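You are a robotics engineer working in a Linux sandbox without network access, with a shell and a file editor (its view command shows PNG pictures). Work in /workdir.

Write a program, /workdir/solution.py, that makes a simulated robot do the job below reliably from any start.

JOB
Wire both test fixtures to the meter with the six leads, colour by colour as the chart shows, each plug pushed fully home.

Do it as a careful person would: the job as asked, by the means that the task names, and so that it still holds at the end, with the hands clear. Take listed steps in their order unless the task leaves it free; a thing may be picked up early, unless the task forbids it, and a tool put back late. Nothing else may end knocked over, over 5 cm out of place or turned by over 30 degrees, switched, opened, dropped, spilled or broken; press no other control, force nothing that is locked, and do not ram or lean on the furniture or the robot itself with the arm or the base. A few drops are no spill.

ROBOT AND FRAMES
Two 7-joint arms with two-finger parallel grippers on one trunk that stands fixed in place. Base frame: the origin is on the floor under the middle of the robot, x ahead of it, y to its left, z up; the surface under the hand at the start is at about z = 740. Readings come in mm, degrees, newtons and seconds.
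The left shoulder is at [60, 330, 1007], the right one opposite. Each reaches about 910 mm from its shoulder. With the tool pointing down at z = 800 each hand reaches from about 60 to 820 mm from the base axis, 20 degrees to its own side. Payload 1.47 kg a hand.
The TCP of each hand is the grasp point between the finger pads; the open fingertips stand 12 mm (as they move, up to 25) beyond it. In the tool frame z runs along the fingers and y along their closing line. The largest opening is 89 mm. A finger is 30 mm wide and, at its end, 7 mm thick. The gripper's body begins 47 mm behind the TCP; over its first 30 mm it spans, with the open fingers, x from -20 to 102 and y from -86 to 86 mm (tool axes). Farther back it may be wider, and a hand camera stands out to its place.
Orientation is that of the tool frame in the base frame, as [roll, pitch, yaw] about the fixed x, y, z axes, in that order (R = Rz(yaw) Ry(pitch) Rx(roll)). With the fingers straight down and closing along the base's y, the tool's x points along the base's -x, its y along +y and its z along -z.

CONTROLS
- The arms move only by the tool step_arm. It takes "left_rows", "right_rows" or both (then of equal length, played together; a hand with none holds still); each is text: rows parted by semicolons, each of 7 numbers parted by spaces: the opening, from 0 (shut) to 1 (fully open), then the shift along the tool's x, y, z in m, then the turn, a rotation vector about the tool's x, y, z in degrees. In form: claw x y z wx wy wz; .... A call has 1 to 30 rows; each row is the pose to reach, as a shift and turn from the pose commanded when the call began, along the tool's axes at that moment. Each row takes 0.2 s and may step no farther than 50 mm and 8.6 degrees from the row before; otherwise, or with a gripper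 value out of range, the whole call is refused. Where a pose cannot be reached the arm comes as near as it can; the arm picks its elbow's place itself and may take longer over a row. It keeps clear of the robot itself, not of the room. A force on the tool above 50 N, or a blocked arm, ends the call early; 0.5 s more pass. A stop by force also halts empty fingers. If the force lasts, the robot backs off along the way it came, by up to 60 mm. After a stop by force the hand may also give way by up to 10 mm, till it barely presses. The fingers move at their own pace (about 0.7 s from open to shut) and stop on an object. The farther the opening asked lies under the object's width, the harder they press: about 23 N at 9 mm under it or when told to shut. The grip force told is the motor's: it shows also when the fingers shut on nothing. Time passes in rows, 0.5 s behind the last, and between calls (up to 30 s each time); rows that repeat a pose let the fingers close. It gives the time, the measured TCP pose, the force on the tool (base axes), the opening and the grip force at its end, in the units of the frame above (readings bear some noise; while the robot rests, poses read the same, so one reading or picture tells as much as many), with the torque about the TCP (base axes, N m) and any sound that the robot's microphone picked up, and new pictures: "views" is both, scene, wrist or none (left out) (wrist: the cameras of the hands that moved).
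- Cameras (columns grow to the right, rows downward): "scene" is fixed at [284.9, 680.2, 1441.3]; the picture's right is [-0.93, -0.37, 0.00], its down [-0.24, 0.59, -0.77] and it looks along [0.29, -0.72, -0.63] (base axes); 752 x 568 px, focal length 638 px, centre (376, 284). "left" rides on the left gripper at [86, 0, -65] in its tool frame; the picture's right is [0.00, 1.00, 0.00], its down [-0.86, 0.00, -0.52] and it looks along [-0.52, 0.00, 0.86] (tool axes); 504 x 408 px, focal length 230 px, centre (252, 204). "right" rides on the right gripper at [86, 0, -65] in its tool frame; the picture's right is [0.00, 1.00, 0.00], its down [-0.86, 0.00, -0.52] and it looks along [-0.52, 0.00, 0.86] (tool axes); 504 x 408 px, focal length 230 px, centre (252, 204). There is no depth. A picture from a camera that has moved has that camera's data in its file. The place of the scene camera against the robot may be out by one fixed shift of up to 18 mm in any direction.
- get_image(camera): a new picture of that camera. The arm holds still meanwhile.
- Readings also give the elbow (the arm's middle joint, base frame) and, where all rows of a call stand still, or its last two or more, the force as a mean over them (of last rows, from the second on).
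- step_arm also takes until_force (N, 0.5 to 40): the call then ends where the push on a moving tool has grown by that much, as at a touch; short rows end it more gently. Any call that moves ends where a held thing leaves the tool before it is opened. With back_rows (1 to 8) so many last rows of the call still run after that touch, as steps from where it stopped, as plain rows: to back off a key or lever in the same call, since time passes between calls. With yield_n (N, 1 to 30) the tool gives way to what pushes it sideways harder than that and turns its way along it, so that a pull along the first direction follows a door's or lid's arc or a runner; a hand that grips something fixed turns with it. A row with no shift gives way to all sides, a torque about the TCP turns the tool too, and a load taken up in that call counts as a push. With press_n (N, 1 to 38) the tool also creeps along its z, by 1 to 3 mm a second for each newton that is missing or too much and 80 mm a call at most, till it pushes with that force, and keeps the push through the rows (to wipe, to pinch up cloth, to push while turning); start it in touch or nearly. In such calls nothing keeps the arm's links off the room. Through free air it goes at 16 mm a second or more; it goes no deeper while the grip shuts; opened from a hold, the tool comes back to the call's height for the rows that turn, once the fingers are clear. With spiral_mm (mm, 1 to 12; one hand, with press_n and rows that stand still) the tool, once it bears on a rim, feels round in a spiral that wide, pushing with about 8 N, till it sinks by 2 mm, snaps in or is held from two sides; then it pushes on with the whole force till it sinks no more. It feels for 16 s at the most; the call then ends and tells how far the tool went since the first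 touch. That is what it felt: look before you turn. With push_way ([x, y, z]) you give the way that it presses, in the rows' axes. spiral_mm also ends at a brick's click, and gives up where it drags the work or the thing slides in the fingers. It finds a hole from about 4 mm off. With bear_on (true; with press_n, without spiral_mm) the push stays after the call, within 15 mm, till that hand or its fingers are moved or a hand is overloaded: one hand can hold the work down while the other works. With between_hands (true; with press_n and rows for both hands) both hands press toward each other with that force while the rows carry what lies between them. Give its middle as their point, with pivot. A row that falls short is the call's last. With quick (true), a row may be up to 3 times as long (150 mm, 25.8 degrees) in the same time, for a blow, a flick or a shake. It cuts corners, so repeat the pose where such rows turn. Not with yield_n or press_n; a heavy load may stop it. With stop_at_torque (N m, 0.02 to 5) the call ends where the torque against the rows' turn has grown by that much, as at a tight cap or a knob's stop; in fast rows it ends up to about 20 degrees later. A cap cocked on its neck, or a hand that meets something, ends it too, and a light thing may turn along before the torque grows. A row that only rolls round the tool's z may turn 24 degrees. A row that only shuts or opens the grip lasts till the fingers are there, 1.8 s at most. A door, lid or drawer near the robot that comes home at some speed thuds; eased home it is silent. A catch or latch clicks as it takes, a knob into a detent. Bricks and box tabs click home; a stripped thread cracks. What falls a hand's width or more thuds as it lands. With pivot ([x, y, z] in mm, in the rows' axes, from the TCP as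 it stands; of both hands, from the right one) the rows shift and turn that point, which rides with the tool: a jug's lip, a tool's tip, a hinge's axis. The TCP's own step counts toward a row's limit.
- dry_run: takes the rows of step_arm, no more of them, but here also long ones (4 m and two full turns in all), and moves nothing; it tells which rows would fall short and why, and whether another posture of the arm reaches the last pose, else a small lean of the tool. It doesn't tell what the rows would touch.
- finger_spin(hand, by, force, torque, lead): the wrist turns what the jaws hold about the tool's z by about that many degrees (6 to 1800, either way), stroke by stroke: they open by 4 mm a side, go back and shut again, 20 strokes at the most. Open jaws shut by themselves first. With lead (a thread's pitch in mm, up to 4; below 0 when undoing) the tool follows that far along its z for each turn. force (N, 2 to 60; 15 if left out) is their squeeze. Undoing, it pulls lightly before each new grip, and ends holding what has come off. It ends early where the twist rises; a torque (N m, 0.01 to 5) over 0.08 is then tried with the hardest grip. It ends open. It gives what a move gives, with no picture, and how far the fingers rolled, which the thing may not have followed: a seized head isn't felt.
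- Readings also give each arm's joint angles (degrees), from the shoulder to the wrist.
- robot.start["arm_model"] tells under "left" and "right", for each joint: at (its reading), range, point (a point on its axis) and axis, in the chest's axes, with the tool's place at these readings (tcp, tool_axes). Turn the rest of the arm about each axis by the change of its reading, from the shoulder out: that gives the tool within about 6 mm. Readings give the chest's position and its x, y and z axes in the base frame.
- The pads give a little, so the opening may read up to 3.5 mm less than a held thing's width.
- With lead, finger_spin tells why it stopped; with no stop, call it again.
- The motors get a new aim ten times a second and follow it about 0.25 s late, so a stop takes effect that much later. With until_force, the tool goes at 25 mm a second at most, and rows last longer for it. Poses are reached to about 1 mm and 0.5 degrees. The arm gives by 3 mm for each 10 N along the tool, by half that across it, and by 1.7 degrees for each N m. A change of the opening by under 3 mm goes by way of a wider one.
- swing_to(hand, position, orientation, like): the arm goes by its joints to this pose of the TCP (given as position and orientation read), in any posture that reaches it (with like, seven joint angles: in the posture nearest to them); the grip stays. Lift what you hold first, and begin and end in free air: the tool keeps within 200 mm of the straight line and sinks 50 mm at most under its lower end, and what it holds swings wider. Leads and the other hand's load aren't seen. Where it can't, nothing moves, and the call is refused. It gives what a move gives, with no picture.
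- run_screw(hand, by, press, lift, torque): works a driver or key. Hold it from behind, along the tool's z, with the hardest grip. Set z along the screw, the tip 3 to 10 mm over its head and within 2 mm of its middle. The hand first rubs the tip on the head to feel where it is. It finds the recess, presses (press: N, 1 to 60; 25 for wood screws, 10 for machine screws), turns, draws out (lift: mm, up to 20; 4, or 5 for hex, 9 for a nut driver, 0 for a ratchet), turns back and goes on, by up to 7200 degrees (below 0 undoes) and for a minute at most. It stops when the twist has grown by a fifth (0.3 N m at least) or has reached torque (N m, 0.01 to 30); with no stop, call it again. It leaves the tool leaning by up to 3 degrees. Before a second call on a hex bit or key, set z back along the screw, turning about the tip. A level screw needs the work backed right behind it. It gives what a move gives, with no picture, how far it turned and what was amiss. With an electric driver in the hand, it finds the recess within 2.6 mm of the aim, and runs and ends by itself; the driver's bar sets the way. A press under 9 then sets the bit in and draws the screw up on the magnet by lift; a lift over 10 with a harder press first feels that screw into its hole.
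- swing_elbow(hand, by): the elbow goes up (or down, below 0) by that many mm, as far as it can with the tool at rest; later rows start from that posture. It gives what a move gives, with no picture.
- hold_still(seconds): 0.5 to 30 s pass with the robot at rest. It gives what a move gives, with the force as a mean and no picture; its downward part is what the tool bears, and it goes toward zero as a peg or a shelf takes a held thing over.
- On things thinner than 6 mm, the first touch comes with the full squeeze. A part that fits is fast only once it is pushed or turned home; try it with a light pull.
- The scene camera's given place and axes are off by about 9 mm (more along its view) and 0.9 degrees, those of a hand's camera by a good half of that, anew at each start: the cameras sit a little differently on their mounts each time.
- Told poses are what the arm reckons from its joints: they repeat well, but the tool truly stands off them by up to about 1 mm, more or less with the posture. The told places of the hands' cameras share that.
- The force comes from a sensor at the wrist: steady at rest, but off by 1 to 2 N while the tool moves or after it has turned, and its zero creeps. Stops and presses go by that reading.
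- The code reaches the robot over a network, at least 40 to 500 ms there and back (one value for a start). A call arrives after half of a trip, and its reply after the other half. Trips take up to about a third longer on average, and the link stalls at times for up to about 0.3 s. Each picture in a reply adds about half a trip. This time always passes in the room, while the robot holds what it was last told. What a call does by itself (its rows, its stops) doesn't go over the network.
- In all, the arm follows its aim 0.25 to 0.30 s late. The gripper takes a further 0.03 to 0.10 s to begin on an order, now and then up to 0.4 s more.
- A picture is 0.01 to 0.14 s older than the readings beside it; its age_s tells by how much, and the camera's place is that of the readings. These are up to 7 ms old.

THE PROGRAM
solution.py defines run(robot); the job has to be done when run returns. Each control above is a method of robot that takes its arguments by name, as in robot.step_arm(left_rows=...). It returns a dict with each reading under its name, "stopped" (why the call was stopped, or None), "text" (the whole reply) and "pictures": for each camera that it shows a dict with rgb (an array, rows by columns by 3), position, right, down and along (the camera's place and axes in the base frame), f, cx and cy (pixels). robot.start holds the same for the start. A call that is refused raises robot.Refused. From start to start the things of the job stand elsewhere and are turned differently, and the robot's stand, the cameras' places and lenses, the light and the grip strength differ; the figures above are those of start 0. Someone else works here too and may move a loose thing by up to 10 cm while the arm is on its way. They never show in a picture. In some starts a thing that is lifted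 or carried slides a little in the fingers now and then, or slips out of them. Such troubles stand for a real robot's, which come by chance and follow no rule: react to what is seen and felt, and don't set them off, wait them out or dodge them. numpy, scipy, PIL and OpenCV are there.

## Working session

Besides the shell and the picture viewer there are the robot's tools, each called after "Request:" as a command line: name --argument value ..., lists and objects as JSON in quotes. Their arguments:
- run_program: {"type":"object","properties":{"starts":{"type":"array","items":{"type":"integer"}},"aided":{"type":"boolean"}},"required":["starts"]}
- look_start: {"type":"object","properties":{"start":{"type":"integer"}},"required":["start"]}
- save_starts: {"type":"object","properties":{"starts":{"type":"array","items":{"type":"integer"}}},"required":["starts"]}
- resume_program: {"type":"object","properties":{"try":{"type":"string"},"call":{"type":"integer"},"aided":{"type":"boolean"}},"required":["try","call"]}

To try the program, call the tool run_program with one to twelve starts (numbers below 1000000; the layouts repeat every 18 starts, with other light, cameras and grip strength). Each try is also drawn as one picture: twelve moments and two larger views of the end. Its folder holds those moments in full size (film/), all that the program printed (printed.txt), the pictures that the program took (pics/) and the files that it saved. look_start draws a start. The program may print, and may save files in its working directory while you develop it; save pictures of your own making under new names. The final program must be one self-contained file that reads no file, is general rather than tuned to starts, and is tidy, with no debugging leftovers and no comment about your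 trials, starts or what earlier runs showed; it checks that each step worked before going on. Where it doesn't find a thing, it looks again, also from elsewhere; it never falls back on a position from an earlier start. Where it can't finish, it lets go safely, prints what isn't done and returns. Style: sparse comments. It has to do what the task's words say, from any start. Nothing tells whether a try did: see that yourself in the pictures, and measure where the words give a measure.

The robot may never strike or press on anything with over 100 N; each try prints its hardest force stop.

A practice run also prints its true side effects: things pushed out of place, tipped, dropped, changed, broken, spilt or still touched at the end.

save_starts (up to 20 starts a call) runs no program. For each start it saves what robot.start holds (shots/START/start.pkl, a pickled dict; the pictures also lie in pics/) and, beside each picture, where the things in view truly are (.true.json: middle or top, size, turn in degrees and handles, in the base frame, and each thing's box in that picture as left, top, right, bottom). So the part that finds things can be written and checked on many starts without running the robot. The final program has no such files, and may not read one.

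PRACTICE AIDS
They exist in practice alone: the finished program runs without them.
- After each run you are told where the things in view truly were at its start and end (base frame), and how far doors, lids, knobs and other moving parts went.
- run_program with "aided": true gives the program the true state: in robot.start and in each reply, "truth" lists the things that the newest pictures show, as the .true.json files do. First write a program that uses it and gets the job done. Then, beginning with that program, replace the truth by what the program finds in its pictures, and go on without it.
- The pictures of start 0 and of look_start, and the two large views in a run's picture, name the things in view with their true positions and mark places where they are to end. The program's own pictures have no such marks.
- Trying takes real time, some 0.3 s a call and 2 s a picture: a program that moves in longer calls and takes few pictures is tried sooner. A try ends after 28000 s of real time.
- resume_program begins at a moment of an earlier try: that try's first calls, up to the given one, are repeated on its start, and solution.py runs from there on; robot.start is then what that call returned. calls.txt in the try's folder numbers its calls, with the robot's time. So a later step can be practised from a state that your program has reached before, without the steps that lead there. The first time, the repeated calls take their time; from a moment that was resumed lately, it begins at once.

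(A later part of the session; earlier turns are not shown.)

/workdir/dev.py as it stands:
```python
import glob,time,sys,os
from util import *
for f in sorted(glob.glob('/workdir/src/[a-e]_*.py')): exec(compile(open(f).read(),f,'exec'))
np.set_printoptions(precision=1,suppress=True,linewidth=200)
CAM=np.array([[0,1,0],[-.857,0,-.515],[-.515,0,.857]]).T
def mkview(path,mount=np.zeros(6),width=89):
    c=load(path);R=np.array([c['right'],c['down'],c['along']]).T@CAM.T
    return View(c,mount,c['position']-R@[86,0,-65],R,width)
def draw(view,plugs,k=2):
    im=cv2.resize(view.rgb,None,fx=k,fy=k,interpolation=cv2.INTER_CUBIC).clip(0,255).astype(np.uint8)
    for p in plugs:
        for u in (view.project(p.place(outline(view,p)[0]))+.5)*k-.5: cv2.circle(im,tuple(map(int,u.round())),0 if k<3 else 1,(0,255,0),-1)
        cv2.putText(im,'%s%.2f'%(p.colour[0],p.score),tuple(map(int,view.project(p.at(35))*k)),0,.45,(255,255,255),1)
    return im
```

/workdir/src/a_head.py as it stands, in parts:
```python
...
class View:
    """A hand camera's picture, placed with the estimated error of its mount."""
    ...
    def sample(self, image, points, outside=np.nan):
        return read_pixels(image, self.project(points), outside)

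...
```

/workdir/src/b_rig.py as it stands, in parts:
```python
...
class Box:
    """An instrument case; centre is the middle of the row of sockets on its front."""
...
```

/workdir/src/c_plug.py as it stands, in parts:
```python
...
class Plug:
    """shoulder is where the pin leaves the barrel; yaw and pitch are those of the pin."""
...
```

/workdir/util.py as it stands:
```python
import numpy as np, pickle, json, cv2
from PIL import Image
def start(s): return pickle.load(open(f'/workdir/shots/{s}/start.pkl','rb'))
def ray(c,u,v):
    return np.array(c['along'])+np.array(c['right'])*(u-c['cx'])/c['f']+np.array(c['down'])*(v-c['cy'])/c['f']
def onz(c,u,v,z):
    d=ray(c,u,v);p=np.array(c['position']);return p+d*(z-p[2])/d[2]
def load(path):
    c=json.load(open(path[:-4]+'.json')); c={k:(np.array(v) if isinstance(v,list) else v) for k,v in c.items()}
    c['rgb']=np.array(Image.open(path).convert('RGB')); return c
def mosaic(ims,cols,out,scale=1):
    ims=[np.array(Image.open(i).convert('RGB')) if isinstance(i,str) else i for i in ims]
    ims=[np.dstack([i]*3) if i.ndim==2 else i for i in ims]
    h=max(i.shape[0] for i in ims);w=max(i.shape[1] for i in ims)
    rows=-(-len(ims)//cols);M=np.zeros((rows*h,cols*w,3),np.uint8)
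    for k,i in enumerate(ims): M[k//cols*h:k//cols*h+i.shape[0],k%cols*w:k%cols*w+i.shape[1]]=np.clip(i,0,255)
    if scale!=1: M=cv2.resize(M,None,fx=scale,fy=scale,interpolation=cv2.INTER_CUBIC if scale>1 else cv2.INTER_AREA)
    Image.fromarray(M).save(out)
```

```bash
cd /workdir; tail -n +76 runs/007_start9/log.txt | grep '==\|overview\|touch\|width\|push\|!\|probe' | cut -c1-200; cat >> dev.py <<'E'
def kept(path):
    d=pickle.load(open(path,'rb'));d['rgb']=cv2.imdecode(d['rgb'],1)
    v=View(d,d['mount'],d['tcp'],d['tool'],d['width']);v.d=d
    v.plug=Plug(*d['plug']) if d['plug'] else None
    v.boxes={n:Box(n,*b) for n,b in d['boxes'].items()};v.name=os.path.basename(path)[1:-4]
    return v
def label(im,t):
    im=np.ascontiguousarray(np.clip(im,0,255).astype(np.uint8));cv2.putText(im,t,(3,14),0,.5,(255,255,255),1);return im
E
cat > show.py <<'E'
from dev import *
# show.py run pattern[,pattern] [cols] [scale]   (pictures turned upright)
fs=sorted(f for p in sys.argv[2].split(',') for f in glob.glob(f'runs/{sys.argv[1]}/v*{p}*.pkl'))
mosaic([label(v.rgb[::-1,::-1][50:]*1.15,v.name) for v in map(kept,fs)],int(sys.argv[3]) if len(sys.argv)>3 else 3,'tmp/a.png',float(sys.argv[4]) if len(sys.argv)>4 else 1)
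E
cat > top.py <<'E'
from dev import *
fs=sorted(f for p in sys.argv[2].split(',') for f in glob.glob(f'runs/{sys.argv[1]}/v*{p}*.pkl'))
ims=[]
for v in map(kept,fs):
    m=v.boxes['meter'].centre
    y,x=np.meshgrid(v.position[1]+np.arange(250,-250,-1.),m[0]+np.arange(60,-300,-1.))
    ims.append(label(v.sample(v.rgb,np.dstack([x,y,0*x+746]),0)*1.2,v.name))
mosaic(ims,int(sys.argv[3]) if len(sys.argv)>3 else 4,'tmp/a.png',float(sys.argv[4]) if len(sys.argv)>4 else .8)
E
python3 top.py 007_start9 over
```

```text
[128 170]     probe [ 9.8  0.9 -0.3] [-2.3  1.5  0.1]
[129 172]     push [18.2  1.  -0.6] [-0.2  0.7 -0.9] snap
[132 174] == B yellow meter 5
[135 179] overview b(449,-362,-15|0.94) r(564,-324,5|0.83) b(468,-320,-25|0.83) r(561,-261,-5|0.81) y(539,-139,-10|0.78) b(552,31,-20|0.70) b(529,45,20|0.59) b(544,-559,175|0.51) b(586,-557,10|0.45)
[139 188]     touch at 0.0
[141 190]     width 12.9
[148 199]     probe [ 9.9 -0.4  0.2] [-2.9 -1.1 -0.7]
[149 201]     push [19.2 -0.6 -0.1] [-1.2 -1.1 -0.7] snap
[152 203] == B yellow B 0
[155 206] overview b(450,-363,-15|0.96) r(564,-324,5|0.86) b(467,-320,-25|0.84) r(561,-261,-5|0.83) y(562,34,5|0.58) b(530,45,20|0.57) b(551,-560,175|0.52) b(587,-558,10|0.49) r(484,123,165|0.40)
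[157 212] == B yellow B 0
[160 216] overview b(450,-363,-15|0.95) r(563,-324,5|0.86) b(467,-320,-25|0.85) r(560,-261,-5|0.82) b(551,30,-20|0.70) b(528,44,20|0.59) y(562,34,5|0.55) b(501,41,175|0.55) b(545,-559,175|0.50) b(585,
[162 221] == B red meter 3
[165 225] overview b(450,-363,-15|0.92) b(467,-320,-25|0.84) r(563,-324,5|0.84) r(560,-261,-5|0.81) b(529,45,20|0.59) y(563,35,5|0.57) b(548,-559,175|0.49)
[169 234]     touch at -0.1
[171 236]     width 12.9
[178 245]     probe [ 9.1 -0.5 -0.2] [-2.5  0.1 -1.3]
[179 247]     push [19.3 -0.8 -0.5] [-2.  -0.6 -0.9] snap
[182 249] == B red B 2
[185 253] overview b(450,-363,-15|0.95) r(564,-327,-5|0.84) b(473,-296,-30|0.78) b(528,44,20|0.59) y(563,34,5|0.57) b(595,-559,5|0.52) b(552,-559,175|0.48)
[189 261]     touch at 0.0
[191 263]     width 12.9
[198 272]     probe [ 9.3 -1.1 -0.5] [-2.1 -1.2  0.6]
[199 274]     push [18.7 -1.8 -1.3] [-1.5 -0.8 -0.1] snap
[202 276] == B black meter 4
[205 280] overview b(450,-363,-15|0.95) b(507,-272,-5|0.84) b(527,44,20|0.56) y(564,34,5|0.55) b(501,41,175|0.53) b(550,-559,175|0.50) b(587,-558,10|0.48)
[207 284] == B black meter 4
[209 288] overview b(450,-363,-15|0.95) b(507,-272,-5|0.81) b(530,45,20|0.57) y(563,34,5|0.57) b(545,-560,175|0.50) b(584,-558,10|0.45)
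[211 293] == B black B 1
[213 297] overview b(450,-363,-15|0.94) b(507,-272,-5|0.84) b(530,45,20|0.57) y(563,34,5|0.55) b(545,-559,175|0.51) b(587,-558,10|0.47)
[216 308]     !move right [ 570.7 -564.2  758.1] -179 6 err 13.1 -0.7 [-1.6 -4.1 17.1] None [118.5, -45.4, -132.9, 96.3, -39.9, 60.9, -0.3]
[217 309]     touch at 26.4
[219 311]     width 0.0
[221 312] == B black B 1
[222 313]     !move right [ 575.6 -572.8  810.5] -179 5 err 5.1 0.0 [-0.1 -0.5 -0.5] None [116.1, -43.0, -129.5, 94.8, -37.5, 65.4, -2.5]
[224 319] overview b(450,-363,-15|0.95) b(507,-272,-5|0.83) b(527,44,20|0.55) b(502,41,175|0.55) y(561,34,5|0.55) b(558,-566,175|0.50)
[227 329]     !move right [ 587.5 -570.5  758.1] -180 6 err 12.4 -0.5 [-3.3 -4.4 16.3] None [120.6, -48.2, -133.5, 91.2, -40.2, 63.1, 0.1]
[228 331]     touch at 21.7
[230 333]     width 0.0
[233 340]     !move right [ 330. -400. 1030.] -30 0 err 4.2 0.1 [-0.2 -0.9 -1. ] None [56.8, -62.7, -40.7, 133.5, -35.6, 100.5, -122.0]
[235 342] overview y(551,-77,-10|0.93)
[238 348] overview b(450,-363,-15|0.94) b(507,-272,-5|0.83) b(527,44,20|0.56) y(561,34,5|0.54) b(502,41,175|0.53) b(556,-561,175|0.50) b(597,-561,5|0.48)
```

View /workdir/tmp/a.png

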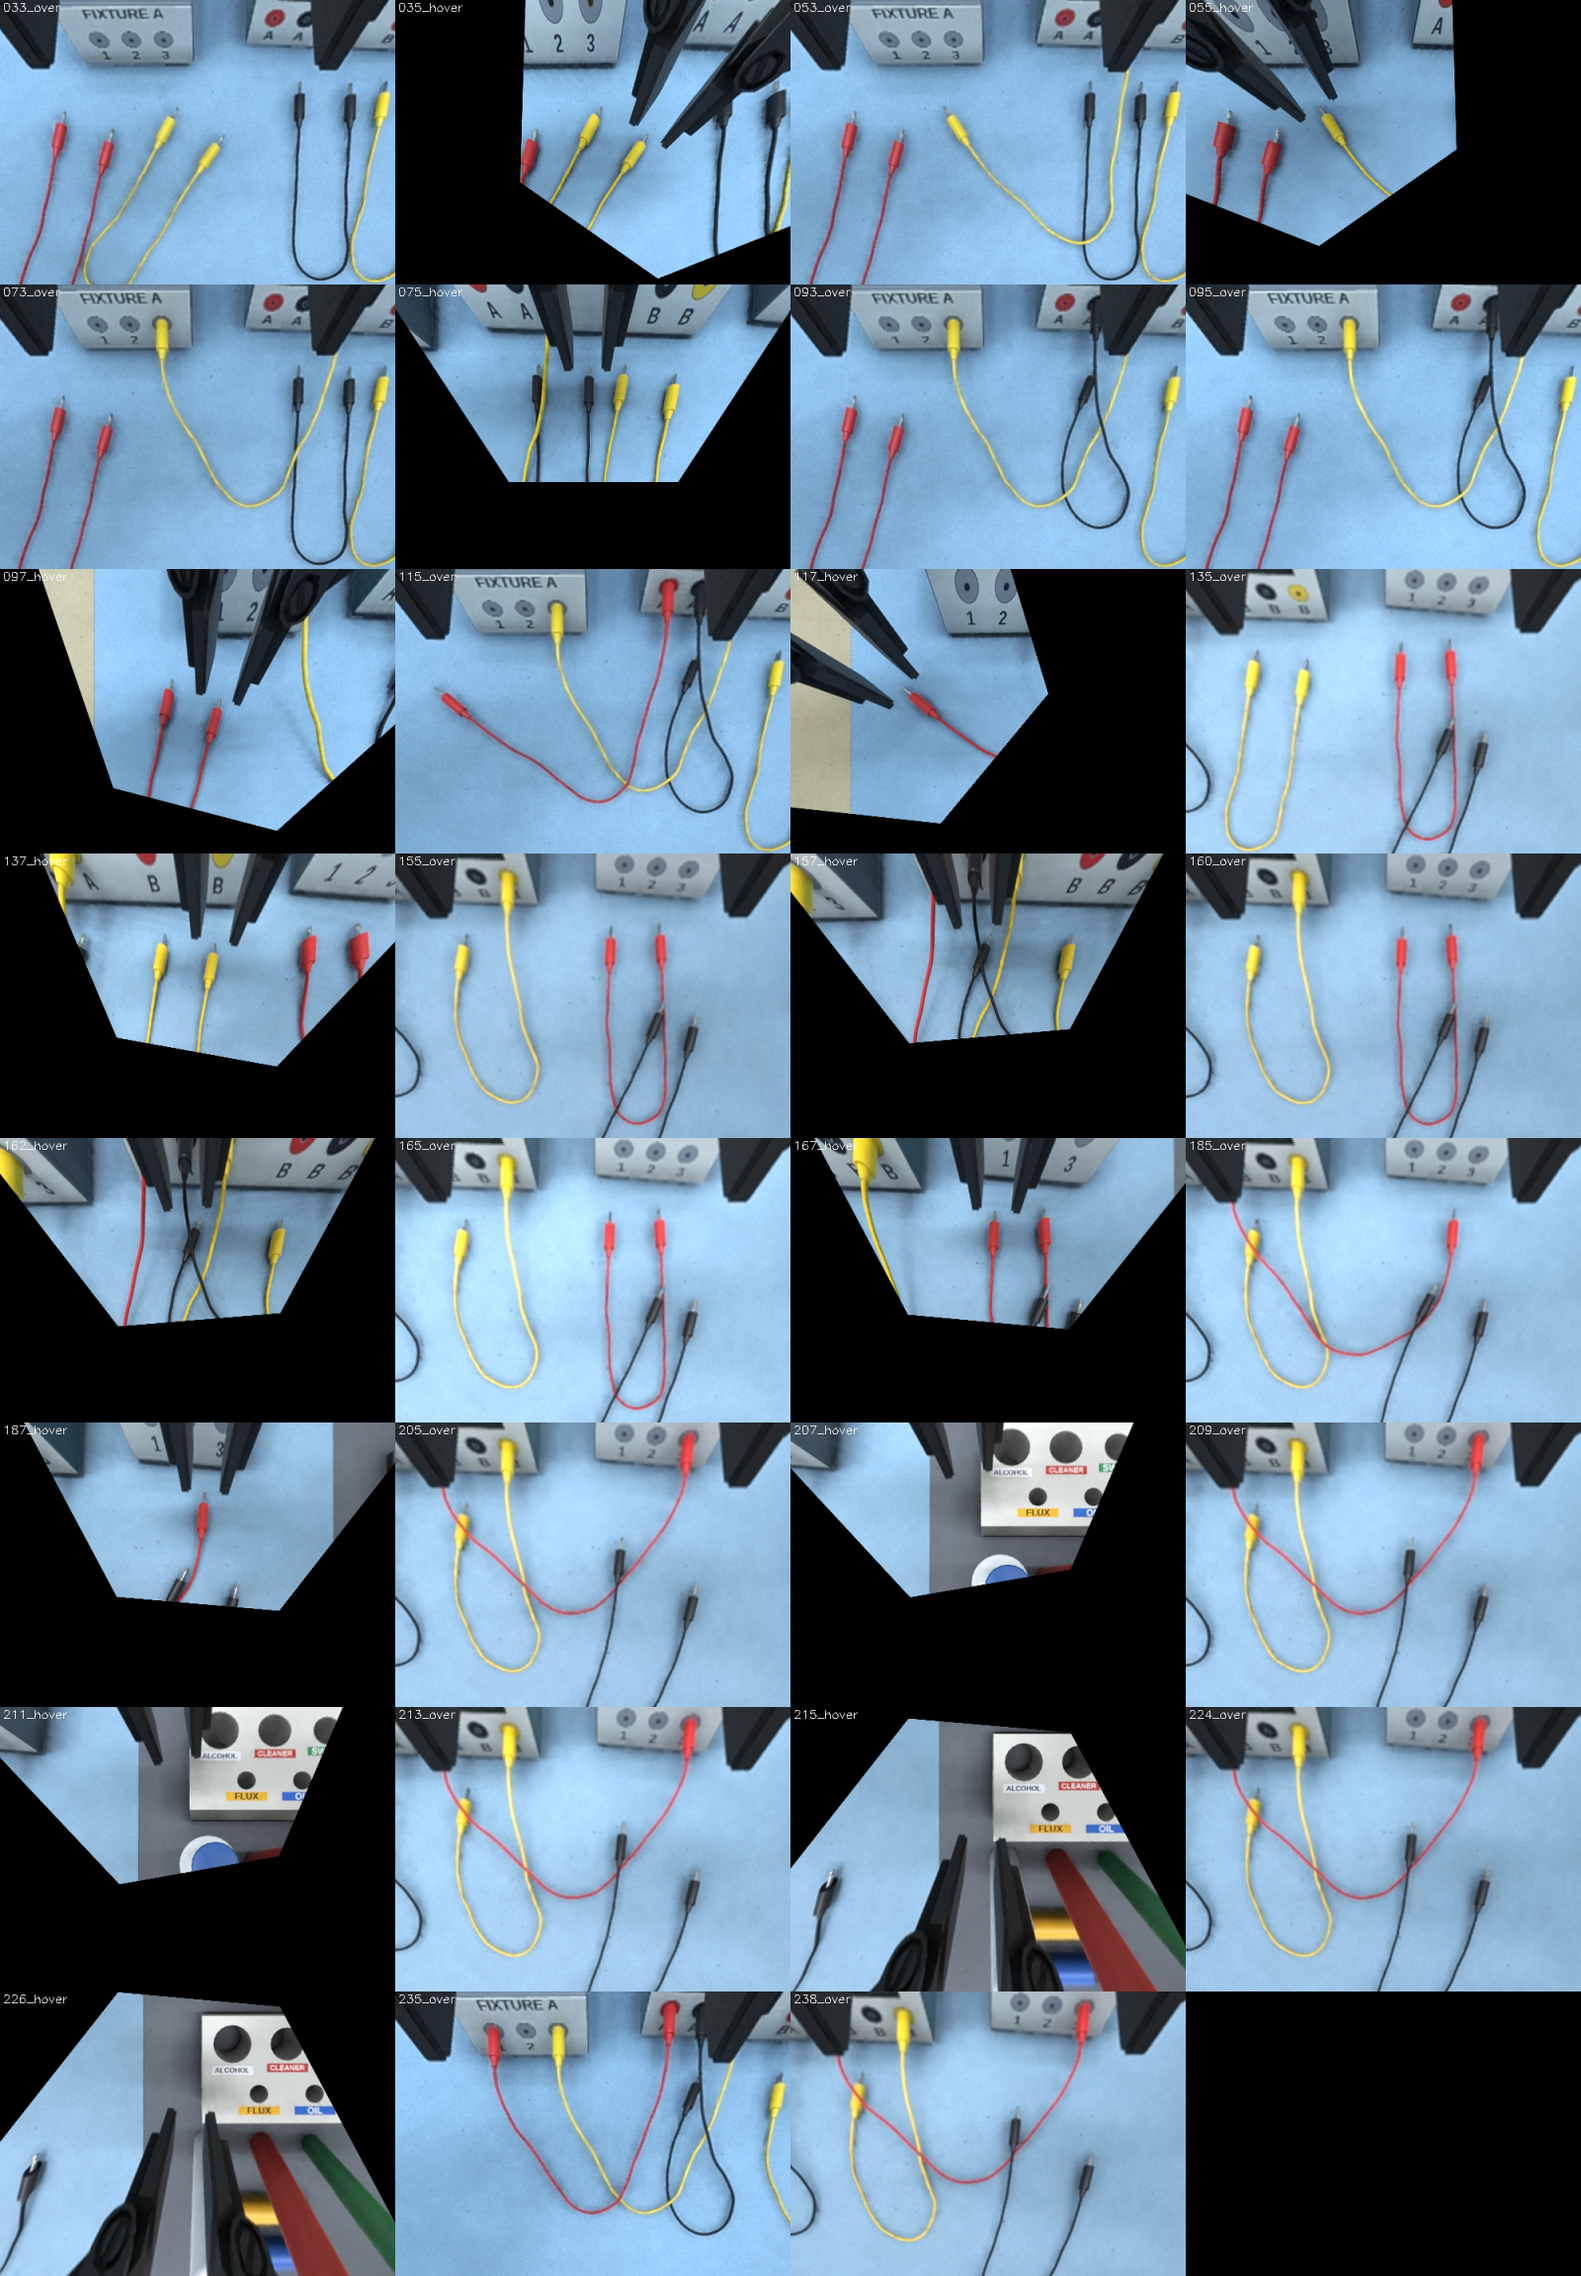

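```bash
cd /workdir && ls && cat build.sh && wc -l src/* && cat src/a_head.py src/b_rig.py
```

```text
base.py
build.sh
dev.py
pics
runs
shots
show.py
solution.py
src
start0
t1.py
t2.py
t3.py
t4.py
t5.py
t6.py
t7.py
tmp
top.py
util.py
#!/bin/sh
# ./build.sh -> debug build;  ./build.sh final -> clean build
cd /workdir
if [ "$1" = final ]; then cat src/[a-y]_*.py | grep -v '# DEBUG$' > solution.py; else cat src/*.py > solution.py; fi
python3 -c "import solution" && wc -l solution.py
   95 src/a_head.py
  146 src/b_rig.py
  199 src/c_plug.py
  109 src/e_hand.py
  238 src/f_job.py
   55 src/z_debug.py
  842 total
"""Wires two test fixtures to the meter with six banana leads. Lengths in mm, angles in degrees."""
import itertools
import re
from dataclasses import dataclass

import cv2
import numpy as np
from scipy import ndimage
from scipy.optimize import least_squares
from scipy.spatial.transform import Rotation

# The chart: lead colours of each group of sockets, from left to right.
FIXTURE_COLOURS = {"A": ("red", "black", "yellow"), "B": ("yellow", "black", "red")}
METER_COLOURS = ("red", "black", "yellow")

PITCH, RING_R, SOCKET_HEIGHT = 36.0, 10.5, 41.7
PIN, BARREL, TAIL = 18.0, 30.0, 10.5
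PIN_R, BARREL_R, TAIL_R, END_R = 2.0, 6.3, 4.5, 2.6
CABLE = 410.0
FINGER_REACH, FINGER_HALF, FINGER_THICK, FULL_OPEN = 24.0, 15.0, 7.0, 89.0
ROUGH_TABLE_Z = 740.0
UP = np.array([0.0, 0.0, 1.0])


def heading(yaw, pitch=0.0):
    a, b = np.radians(yaw), np.radians(pitch)
    return np.array([np.cos(a) * np.cos(b), np.sin(a) * np.cos(b), np.sin(b)])


def yaw_of(v):
    return float(np.degrees(np.arctan2(v[1], v[0])))


def wrap(angle):
    return (angle + 180.0) % 360.0 - 180.0


def flat_distance(a, b):
    return float(np.hypot(a[0] - b[0], a[1] - b[1]))


def at_height(point, z):
    return np.array([point[0], point[1], z], float)


class View:
    """A hand camera's picture, placed with the estimated error of its mount."""

    def __init__(self, picture, mount, tcp, tool, width):
        self.rgb = np.asarray(picture["rgb"], np.float32)
        self.tcp, self.tool, self.width = tcp, tool, width
        self.f = picture["f"]
        self.centre = np.array([picture["cx"], picture["cy"]]) - 0.5
        self.told_position = np.asarray(picture["position"], float)
        self.told_axes = np.array([picture[k] for k in ("right", "down", "along")], float).T
        self.remount(mount)

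    def remount(self, mount):
        self.position = self.told_position + self.told_axes @ mount[:3]
        self.axes = self.told_axes @ Rotation.from_rotvec(mount[3:], degrees=True).as_matrix()
        return self

    def project(self, points):
        q = (points - self.position) @ self.axes
        return q[..., :2] / np.maximum(q[..., 2:], 1.0) * self.f + self.centre

    def ray(self, pixel):
        return self.axes @ np.append((pixel - self.centre) / self.f, 1.0)

    def sample(self, image, points, outside=np.nan):
        return read_pixels(image, self.project(points), outside)

    def cover(self, solids):
        """Mask of the pixels taken by convex solids, each given by its corners."""
        mask = np.zeros(self.rgb.shape[:2], np.float32)
        for corners in solids:
            pixels = np.clip(self.project(corners), -2e4, 2e4).astype(np.int32)
            cv2.fillConvexPoly(mask, cv2.convexHull(pixels), 1.0)
        return mask

    def fingers(self, margin):
        inner, half = self.width / 2 - margin, FINGER_HALF + margin
        levels = ((FINGER_REACH + margin, 10), (-10, 22), (-47, 70))
        return [self.tcp + np.array([(x, side * y, z) for x in (-half, half) for z, thick in levels
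                                     for y in (inner, inner + thick + 2 * margin)]) @ self.tool.T for side in (-1, 1)]


def read_pixels(image, pixels, outside=np.nan):
    grid = np.clip(pixels, -1e4, 1e4).astype(np.float32).reshape(-1, pixels.shape[-2], 2)
    out = cv2.remap(image, grid, None, cv2.INTER_LINEAR, borderValue=(outside,) * 4)
    return out.reshape(pixels.shape[:-1] + image.shape[2:])


def ramp(value, low, high):
    return np.clip((value - low) / (high - low), 0, 1)


# ---------------------------------------------------------------- meter and fixtures

@dataclass
class Box:
    """An instrument case; centre is the middle of the row of sockets on its front."""
    name: str
    centre: np.ndarray
    yaw: float

    @property
    def is_meter(self):
        return self.name == "meter"

    @property
    def offsets(self):
        return PITCH * np.array([3, 2, 1, -1, -2, -3] if self.is_meter else [1, 0, -1])

    @property
    def size(self):
        """Half width, depth, and height over the sockets."""
        return (134.0, 160.0, 68.0) if self.is_meter else (68.0, 120.0, 38.0)

    def sockets(self):
        return self.centre + np.outer(self.offsets, heading(self.yaw + 90))

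    def corners(self, margin=0.0):
        half, depth, top = self.size
        return np.array([self.centre + d * heading(self.yaw) + s * heading(self.yaw + 90) + h * UP
                         for d in (-margin, depth) for s in (-half - margin, half + margin)
                         for h in (-SOCKET_HEIGHT, top)])

    def distance(self, points):
        """Level distance of points from the case."""
        half, depth, _ = self.size
        q = points[..., :2] - self.centre[:2]
        d, s = q @ heading(self.yaw)[:2], q @ heading(self.yaw + 90)[:2]
        return np.hypot(np.maximum(np.maximum(-d, d - depth), 0), np.maximum(np.abs(s) - half, 0))


def panel_template(box, cell):
    """A coarse drawing of a case's front, and the heights of its rows."""
    paint = {"red": (0.9, 0.2, 0.2), "black": (0.17, 0.17, 0.2), "yellow": (1.05, 0.9, 0.15), None: (0.55, 0.58, 0.65)}
    half = box.size[0] - 6
    heights = np.arange(44.0 if box.is_meter else 34.0, -33, -cell)
    s, h = np.meshgrid(np.arange(-half, half + 0.1, cell), heights)
    image = np.ones(s.shape + (3,), np.float32)
    for offset, colour in zip(box.offsets, METER_COLOURS * 2 if box.is_meter else [None] * 3):
        image[np.hypot(s - offset, h) < RING_R] = paint[colour]
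        image[np.hypot(s - offset, h) < 2.5] = 0.25
        image[(np.abs(s - offset) < 4.5) & (np.abs(h + 21) < 6)] = 0.65
    if box.is_meter:
        image[(np.abs(np.abs(s) - 2 * PITCH) < 40) & (np.abs(h - 30.5) < 9.5)] = 0.17
    else:
        image[(np.abs(s) < 39) & (h > 24)] = 0.62
    return cv2.GaussianBlur(image, (0, 0), 0.7), heights


def find_panel(view, name, around, depth_range, side_range, yaws):
    """Sweeps upright planes through the picture; gives the best match and its score."""
    cell = 2.0
    template, heights = panel_template(Box(name, around, 0.0), cell)
    half = (template.shape[1] - 1) * cell / 2
    sides = np.arange(-side_range - half, side_range + half, cell)
    best = (None, 0.0)
    for yaw in yaws:
        ahead, left = heading(yaw), heading(yaw + 90)
        strip = around + sides[None, :, None] * left + heights[:, None, None] * UP
        for depth in np.arange(-depth_range, depth_range, 3.0):
            seen = view.sample(view.rgb, strip + depth * ahead, 0.0)
            scores = cv2.matchTemplate(seen, template, cv2.TM_CCOEFF_NORMED)[0]
            for k in np.argsort(-scores)[:1]:
                if scores[k] > best[1] and seen[:, k:k + template.shape[1]].std() > 4:
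                    best = (Box(name, around + depth * ahead + (sides[k] + half) * left, float(yaw)), scores[k])
    return best


def find_rings(view, box, search):
    """Pixel centres of those socket rings of a case that lie in full view, by their index."""
    blue = np.ascontiguousarray(view.rgb[..., 2])
    left = heading(box.yaw + 90)
    turn = np.linspace(0, 2 * np.pi, 40, endpoint=False)
    spokes = np.outer(np.cos(turn), left) + np.outer(np.sin(turn), UP)
    steps = np.arange(-search, search + 0.1)
    shifts = (steps[:, None, None] * left + steps[None, :, None] * UP).reshape(-1, 3)
    radii = np.arange(RING_R - 3.5, RING_R + 3.5, 0.1)
    shape = np.c_[np.ones(len(turn)), np.cos(turn), np.sin(turn), np.cos(2 * turn), np.sin(2 * turn)]
    found = {}
    for index, point in enumerate(box.sockets()):
        outer, inner = (view.sample(blue, (point + shifts)[:, None] + r * spokes) for r in (RING_R + 2.5, RING_R - 2.5))
        contrast = np.percentile(np.nan_to_num(np.log((outer + 5) / (inner + 5))), 15, axis=1)
        if contrast.max() < 0.08:
            continue
        point = point + shifts[contrast.argmax()]
        for _ in range(3):
            profiles = view.sample(blue, point + radii[None, :, None] * spokes[:, None], 0.0)
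            edge = radii[ndimage.gaussian_filter1d(profiles, 6, axis=1, order=1, mode="nearest").argmax(axis=1)]
            fit = np.linalg.lstsq(shape, edge, rcond=None)[0]
            point = point + fit[1] * left + fit[2] * UP
        if np.std(edge - shape @ fit) < 0.45 and abs(fit[0] - RING_R) < 1.0 and np.hypot(*fit[3:]) < 0.8:
            found[index] = view.project(point)
    return found


def adjust(sightings, boxes, mount):
    """Fits a camera's mount and the cases' places to ring sightings: (view, case name, rings)."""
    names = list(boxes)
    begin = np.r_[mount, boxes[names[0]].centre[2], np.ravel([[*boxes[n].centre[:2], boxes[n].yaw] for n in names])]

    def placed(x):
        return {n: Box(n, at_height(row, x[6]), row[2]) for n, row in zip(names, x[7:].reshape(-1, 3))}

    def misses(x):
        cases = placed(x)
        return np.concatenate([(view.remount(x[:6]).project(cases[name].sockets()[list(rings)])
                                - list(rings.values())).ravel() for view, name, rings in sightings])

    def residuals(x):
        return np.r_[misses(x) / 0.3, x[:3] / 3.5, x[3:6] / 0.4, (x[6] - ROUGH_TABLE_Z - SOCKET_HEIGHT) / 3,
                     (x[7:] - begin[7:]) / 30]

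    x = least_squares(residuals, begin, loss="soft_l1").x
    return x[:6], placed(x), float(np.percentile(np.abs(misses(x)), 80))


def find_hole(view, point, yaw, ring_is_black):
    """The socket's hole near the expected point, at the same height; None if it isn't seen."""
    left = heading(yaw + 90)
    s, h = np.meshgrid(*[np.arange(-4.5, 4.6, 0.3)] * 2)
    r = np.hypot(s, h)
    keep = (r < 4.5) & (h > -2.6)
    rim = 1.0 if ring_is_black else 0.7
    model = rim * ramp(r, 1.6, 2.8) + (-1.0 if ring_is_black else 0.3) * ramp(r, 2.7, 3.9)
    model = model[keep] - model[keep].mean()
    steps = np.arange(-3.5, 3.6, 0.2)
    centres = point + (steps[:, None, None] * left + steps[None, :, None] * UP).reshape(-1, 3)
    patch = np.outer(s[keep], left) + np.outer(h[keep], UP)
    seen = view.sample(0.7 * view.rgb[..., 0] + 0.3 * view.rgb[..., 1], centres[:, None] + patch, 0.0)
    seen = seen - seen.mean(axis=1, keepdims=True)
    scores = seen @ model / (np.linalg.norm(seen, axis=1) * np.linalg.norm(model) + 1e-6)
    LOG("      hole score %.2f" % scores.max())  # DEBUG
    if scores.max() < 0.55:
        return None
    ray = view.ray(view.project(centres[scores.argmax()]))
    return view.position + ray * (point[2] - view.position[2]) / ray[2]
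```

```bash
cd /workdir && cat src/c_plug.py src/e_hand.py
```

```text
# ---------------------------------------------------------------- plugs and cables

COLOURS = ("red", "yellow", "black")
PLUG_SCORE = 0.4
MAT_RGB = np.array([112.0, 152.0, 182.0], np.float32)
UNMIX = np.linalg.inv(np.array([MAT_RGB, [190, 42, 48], [200, 180, 30]])).astype(np.float32)


@dataclass
class Plug:
    """shoulder is where the pin leaves the barrel; yaw and pitch are those of the pin."""
    colour: str
    shoulder: np.ndarray
    yaw: float
    pitch: float = 0.0
    score: float = 0.0

    def at(self, along):
        return self.shoulder + np.multiply.outer(along, heading(self.yaw, self.pitch))

    @property
    def middle(self):
        return self.at(-BARREL / 2)

    def place(self, points):
        frame = np.array([heading(self.yaw, self.pitch), heading(self.yaw + 90), heading(self.yaw, self.pitch + 90)])
        return self.shoulder + points @ frame

    def solids(self, margin=0.0):
        return [self.place(turned([(x, r + margin) for x, r in part])) for part in PLUG_PARTS]


PLUG_PARTS = ([(0, PIN_R), (PIN - 5, PIN_R), (PIN - 1, 1.4), (PIN, 0.6)],
              [(0, BARREL_R - 0.6), (-0.6, BARREL_R), (0.6 - BARREL, BARREL_R), (-BARREL, BARREL_R - 0.6)],
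              [(-BARREL, TAIL_R), (-BARREL - TAIL, END_R)],
              [(-BARREL - TAIL + 1, END_R), (-BARREL - TAIL - 15, END_R + 3)])


def turned(profile):
    turn = np.linspace(0, 2 * np.pi, 32, endpoint=False)
    return np.concatenate([np.c_[np.full(32, x), r * np.cos(turn), r * np.sin(turn)] for x, r in profile])


def outline(view, plug):
    """Points of the plug's silhouette in its own frame, their outward picture normals, and which are the pin's."""
    solids = [turned(part) for part in PLUG_PARTS]
    pixels = [view.project(plug.place(s)).astype(np.float32) for s in solids]
    rims = [cv2.convexHull(p, returnPoints=False)[:, 0] for p in pixels]
    spacing = 1.2 * view.f / max((plug.middle - view.position) @ view.axes[:, 2], 20)
    points, normals, pin = [], [], []
    for k in range(3):
        rim = np.append(rims[k], rims[k][0])
        sides = np.diff(pixels[k][rim], axis=0)
        lengths = np.linalg.norm(sides, axis=1) + 1e-6
        run = np.r_[0, np.cumsum(lengths)]
        for s in np.arange(0, run[-1], spacing):
            i = min(np.searchsorted(run, s, "right") - 1, len(sides) - 1)
            share = (s - run[i]) / lengths[i]
            pixel = tuple(map(float, pixels[k][rim[i]] + share * sides[i]))
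            if all(cv2.pointPolygonTest(pixels[j][rims[j]], pixel, True) < -0.3 * spacing for j in range(4) if j != k):
                points.append(solids[k][rim[i]] * (1 - share) + solids[k][rim[i + 1]] * share)
                normals.append(np.array([sides[i, 1], -sides[i, 0]]) / lengths[i])
                pin.append(k == 0)
    return np.array(points), np.array(normals), np.array(pin)


def balanced(view):
    """The picture with the blue mat brought to its usual colour."""
    pixels = view.rgb[::4, ::4].reshape(-1, 3)
    blueness = (pixels[:, 2] - pixels[:, 0]) / (pixels.sum(axis=1) + 60)
    mat = pixels[blueness >= 0.6 * np.percentile(blueness, 90) - 1e-6]
    return view.rgb * (MAT_RGB / np.maximum(np.percentile(mat, 65, axis=0), 1)).astype(np.float32)


class Plan:
    """A picture redrawn from above, 1 mm to the cell, as one soft mask for each lead colour."""

    def __init__(self, view, z, solids, reach):
        self.view, self.z = view, z
        self.origin = np.round(view.position[:2]) - reach
        cells = np.arange(2.0 * reach)
        x, y = np.meshgrid(cells + self.origin[0], cells + self.origin[1])
        pixels = view.project(np.dstack([x, y, np.full(x.shape, z)]))
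        self.seen = 1 - read_pixels(view.cover(solids + view.fingers(3.0)), pixels, 1.0)
        self.rgb = cv2.GaussianBlur(read_pixels(balanced(view), pixels, 0.0), (0, 0), 0.6)
        parts = self.rgb @ UNMIX
        total = parts.sum(axis=2) + 0.04
        red, yellow = parts[..., 1] / total, parts[..., 2] / total
        self.masks = {"red": ramp(red - yellow, 0.2, 0.6), "yellow": ramp(yellow - red, 0.22, 0.55)}
        light = cv2.cvtColor(self.rgb, cv2.COLOR_RGB2GRAY)
        ground = cv2.morphologyEx(cv2.GaussianBlur(np.minimum(light, 150), (0, 0), 2), cv2.MORPH_CLOSE,
                                  np.ones((29, 29), np.uint8))
        darkness = (ground - light) / np.maximum(ground - 38, 25)
        black = ramp(darkness, 0.48, 0.76)
        gleam = cv2.morphologyEx(black, cv2.MORPH_CLOSE, np.ones((7, 7), np.uint8)) * ramp(red + yellow, 0.1, 0.2)
        self.masks["black"] = np.maximum(black, gleam) * ramp(np.abs(red - yellow), 0.3, 0.15)
        for colour in COLOURS:
            self.masks[colour] = (self.masks[colour] * self.seen).astype(np.float32)
        self.any = np.maximum.reduce(list(self.masks.values()))

    def read(self, image, points):
        return read_pixels(image, points[..., :2] - self.origin, 0.0)

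    def shadow(self, pixels):
        """Where the rays through these pixels meet the plane."""
        view = self.view
        rays = np.c_[(pixels - view.centre) / view.f, np.ones(len(pixels))] @ view.axes.T
        return view.position + rays * (self.z - view.position[2]) / np.minimum(rays[:, 2:], -1e-3)

    def match(self, plug, shifts):
        """How well the plug explains the mask of its colour, for each of these shifts."""
        view, mask = self.view, self.masks[plug.colour]
        points, normals, pin = outline(view, plug)
        scale = view.f / ((plug.middle - view.position) @ view.axes[:, 2])
        edge, out = view.project(plug.place(points[~pin])), normals[~pin] * scale

        def mean(image, pixels):
            return self.read(image, self.shadow(pixels)[None] + shifts[:, None]).mean(axis=1)

        def on_axis(start, end):
            return view.project(plug.at(np.linspace(start, end, 8)))

        inside = 0.6 * mean(mask, edge - 1.5 * out) + 0.4 * mean(self.any, edge - 1.5 * out)
        cable = mean(mask, on_axis(-BARREL - TAIL, -BARREL - TAIL - 22)) - mean(mask, on_axis(PIN - 6, PIN + 14))
        return 0.8 * (inside - mean(mask, edge + 1.8 * out)) + 0.2 * cable

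    def plugs(self, colours=COLOURS):
        steps = np.arange(-8, 8.1, 1.0)
        shifts = np.array([(x, y, 0) for x in steps for y in steps])
        found = []
        for colour in colours:
            body = cv2.GaussianBlur(self.masks[colour], (0, 0), 5)
            rows, columns = np.nonzero((body > 0.45) & (body == ndimage.maximum_filter(body, 13)))
            for k in np.argsort(-body[rows, columns])[:14]:
                middle = at_height(self.origin + (columns[k], rows[k]), self.z)

                def tried(yaw):
                    plug = Plug(colour, middle + BARREL / 2 * heading(yaw), wrap(yaw))
                    scores = self.match(plug, shifts)
                    return Plug(colour, plug.shoulder + shifts[scores.argmax()], plug.yaw, 0.0, float(scores.max()))

                rough = sorted(map(tried, range(0, 360, 15)), key=lambda p: -p.score)[:3]
                found.append(max(rough + [tried(p.yaw + d) for p in rough for d in (-5, 5)], key=lambda p: p.score))
        kept = []
        for plug in sorted(found, key=lambda p: -p.score):
            if plug.score > PLUG_SCORE and all(flat_distance(plug.middle, k.middle) > 11 for k in kept):
                kept.append(plug)
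        return kept


def edge_images(view, colour):
    """Two pictures that brighten outward across the edge of the barrel and of the pin."""
    rgb = cv2.GaussianBlur(balanced(view), (0, 0), 0.7) + 8
    pin = np.log(rgb[..., 2] / rgb[..., 0])
    if colour == "black":
        return np.log(np.maximum(0.5 * (rgb[..., 1] + rgb[..., 2] - rgb[..., 0]), 4)) * 0.7, pin
    other = rgb[..., 2] if colour == "yellow" else rgb[..., 1]
    return (other - rgb[..., 0]) / 130, pin


def fit_outline(view, plug, axes, spreads, search=3.0):
    """Moves the plug along the given axes (x, y, z, yaw, pitch) till its outline lies on the picture's edges.

    The score of the result is the share of the barrel's outline that was found."""
    images = edge_images(view, plug.colour)
    axes, spreads = np.asarray(axes, float), np.asarray(spreads, float)
    scale = view.f / ((plug.middle - view.position) @ view.axes[:, 2])

    def moved(x):
        d = x @ axes
        yaw, pitch = plug.yaw + d[3], plug.pitch + d[4]
        return Plug(plug.colour, plug.middle + d[:3] + BARREL / 2 * heading(yaw, pitch), yaw, pitch)

    x = np.zeros(len(axes))
    for span in (search, search * 0.7, 1.5, 1.0):
        points, normals, pin = outline(view, moved(x))
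        pixels = view.project(moved(x).place(points))
        steps = np.arange(-span * scale - 2, span * scale + 2, 0.1)
        lines = pixels[:, None] + steps[None, :, None] * normals[:, None]
        profiles = np.where(pin[:, None], read_pixels(images[1], lines), read_pixels(images[0], lines))
        slopes = np.nan_to_num(ndimage.gaussian_filter1d(profiles, 6, axis=1, order=1, mode="nearest")) * 10
        peaks = (slopes * np.exp(-0.5 * (steps / (span * scale)) ** 2)).argmax(axis=1)
        for _ in range(6):
            around = np.clip(peaks[:, None] + [0, -1, 1], 0, len(steps) - 1)
            peaks = around[np.arange(len(peaks)), np.take_along_axis(slopes, around, 1).argmax(axis=1)]
        weights = ramp(slopes[np.arange(len(peaks)), peaks], 0.02, 0.1) * np.where(pin, 0.6, 1.0)
        edges = pixels + steps[peaks, None] * normals

        def misses(x):
            return ((view.project(moved(x).place(points)) - edges) * normals).sum(axis=1)

        for _ in range(2):
            trust = weights / np.sqrt(1 + (misses(x) / (0.5 * span * scale)) ** 2)
            x = least_squares(lambda x: np.r_[misses(x) * trust / 0.7, x / spreads], x, max_nfev=8).x
    result = moved(x)
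    result.score = float(np.mean(((np.abs(misses(x)) < max(1.0, 0.6 * scale)) & (weights > 0.2))[~pin]))
    return result


# ---------------------------------------------------------------- arms

def tool_axes(yaw, tilt):
    """Fingers down, the camera looking along yaw, the fingertips swung forward by tilt."""
    return Rotation.from_euler("ZY", [yaw, -tilt], degrees=True).as_matrix() @ np.diag([-1.0, 1.0, -1.0])


@dataclass
class Pose:
    """nip is the point between the ends of the fingers."""
    nip: np.ndarray
    yaw: float
    tilt: float

    @property
    def axes(self):
        return tool_axes(self.yaw, self.tilt)

    @property
    def tcp(self):
        return self.nip - FINGER_REACH * self.axes[:, 2]

    def shifted(self, shift):
        return Pose(self.nip + shift, self.yaw, self.tilt)

    def at_height(self, z):
        return Pose(at_height(self.nip, z), self.yaw, self.tilt)

    def toward(self, other, share):
        return Pose(self.nip + share * (other.nip - self.nip), self.yaw + share * (other.yaw - self.yaw),
                    self.tilt + share * (other.tilt - self.tilt))


def camera_pose(position, yaw, tilt):
    return Pose(position + tool_axes(yaw, tilt) @ [-86.0, 0.0, 65.0 + FINGER_REACH], yaw, tilt)


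class Hand:
    """One arm, with its own camera's measure of the cases and the table."""

    def __init__(self, robot, side):
        self.robot, self.side = robot, side
        self.sign = 1 if side == "left" else -1
        self.shoulder = np.add(robot.start["chest position"], robot.start["arm_model"][side]["point"][0])
        self.mount = np.zeros(6)
        self.boxes = {}
        self.table = ROUGH_TABLE_Z
        self.read(robot.start)
        self.opening = self.width

    def read(self, reply):
        self.tcp = np.array(reply[self.side + "_position"], float)
        self.axes = Rotation.from_euler("xyz", reply[self.side + "_orientation"], degrees=True).as_matrix()
        self.force = np.array(reply.get(self.side + "_mean force", reply[self.side + "_ft_force"]), float)
        self.width = reply[self.side + "_width"]
        self.stopped = reply["stopped"]
        self.sounds = " ".join(re.findall(r"heard: (.*)", reply["text"]))

    def own_yaw(self, yaw):
        """The same direction, reached by turning the way that this wrist has room."""
        return wrap(yaw - 60 * self.sign) + 60 * self.sign

    @property
    def pose(self):
        ahead = -self.axes[:, 0]
        return Pose(self.tcp + FINGER_REACH * self.axes[:, 2], self.own_yaw(yaw_of(ahead)),
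                    float(np.degrees(np.arcsin(ahead[2]))))

    def rows(self, poses):
        rows = []
        for pose in poses:
            shift = (pose.tcp - self.tcp) @ self.axes / 1000
            turn = Rotation.from_matrix(self.axes.T @ pose.axes).as_rotvec(degrees=True)
            rows.append(" ".join(f"{v:.5f}" for v in (min(self.opening / FULL_OPEN, 1.0), *shift, *turn)))
        return {self.side + "_rows": ";".join(rows)}

    def move(self, *goals, opening=None, step=40.0, settle=0, **options):
        """Goes through the goals on straight lines; False if the call was stopped."""
        if opening is not None:
            self.opening = opening
        poses, last = [], self.pose
        for goal in goals:
            turn = np.hypot(goal.yaw - last.yaw, goal.tilt - last.tilt)
            count = int(max(np.linalg.norm(goal.nip - last.nip) / step, turn / 7.5)) + 1
            poses += [last.toward(goal, (k + 1) / count) for k in range(count)]
            last = goal
        poses += [last] * settle
        for first in range(0, len(poses), 30):
            self.read(self.robot.step_arm(**self.rows(poses[first:first + 30]), **options))
            MOVED(self, last, options)  # DEBUG
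            if self.stopped:
                return False
        return True

    def set_opening(self, opening):
        self.opening = opening
        row = f"{min(opening / FULL_OPEN, 1.0):.4f} 0 0 0 0 0 0"
        self.read(self.robot.step_arm(**{self.side + "_rows": row}))

    def reaches(self, *goals):
        reply = self.robot.dry_run(**self.rows(goals))
        LOG("   dry", {k: v for k, v in reply.items() if k not in ("truth", "pictures")})  # DEBUG
        return "short" not in reply["text"]

    def look(self):
        picture = self.robot.get_image(camera=self.side)["pictures"][self.side]
        return View(picture, self.mount, self.tcp, self.axes, self.width)
```

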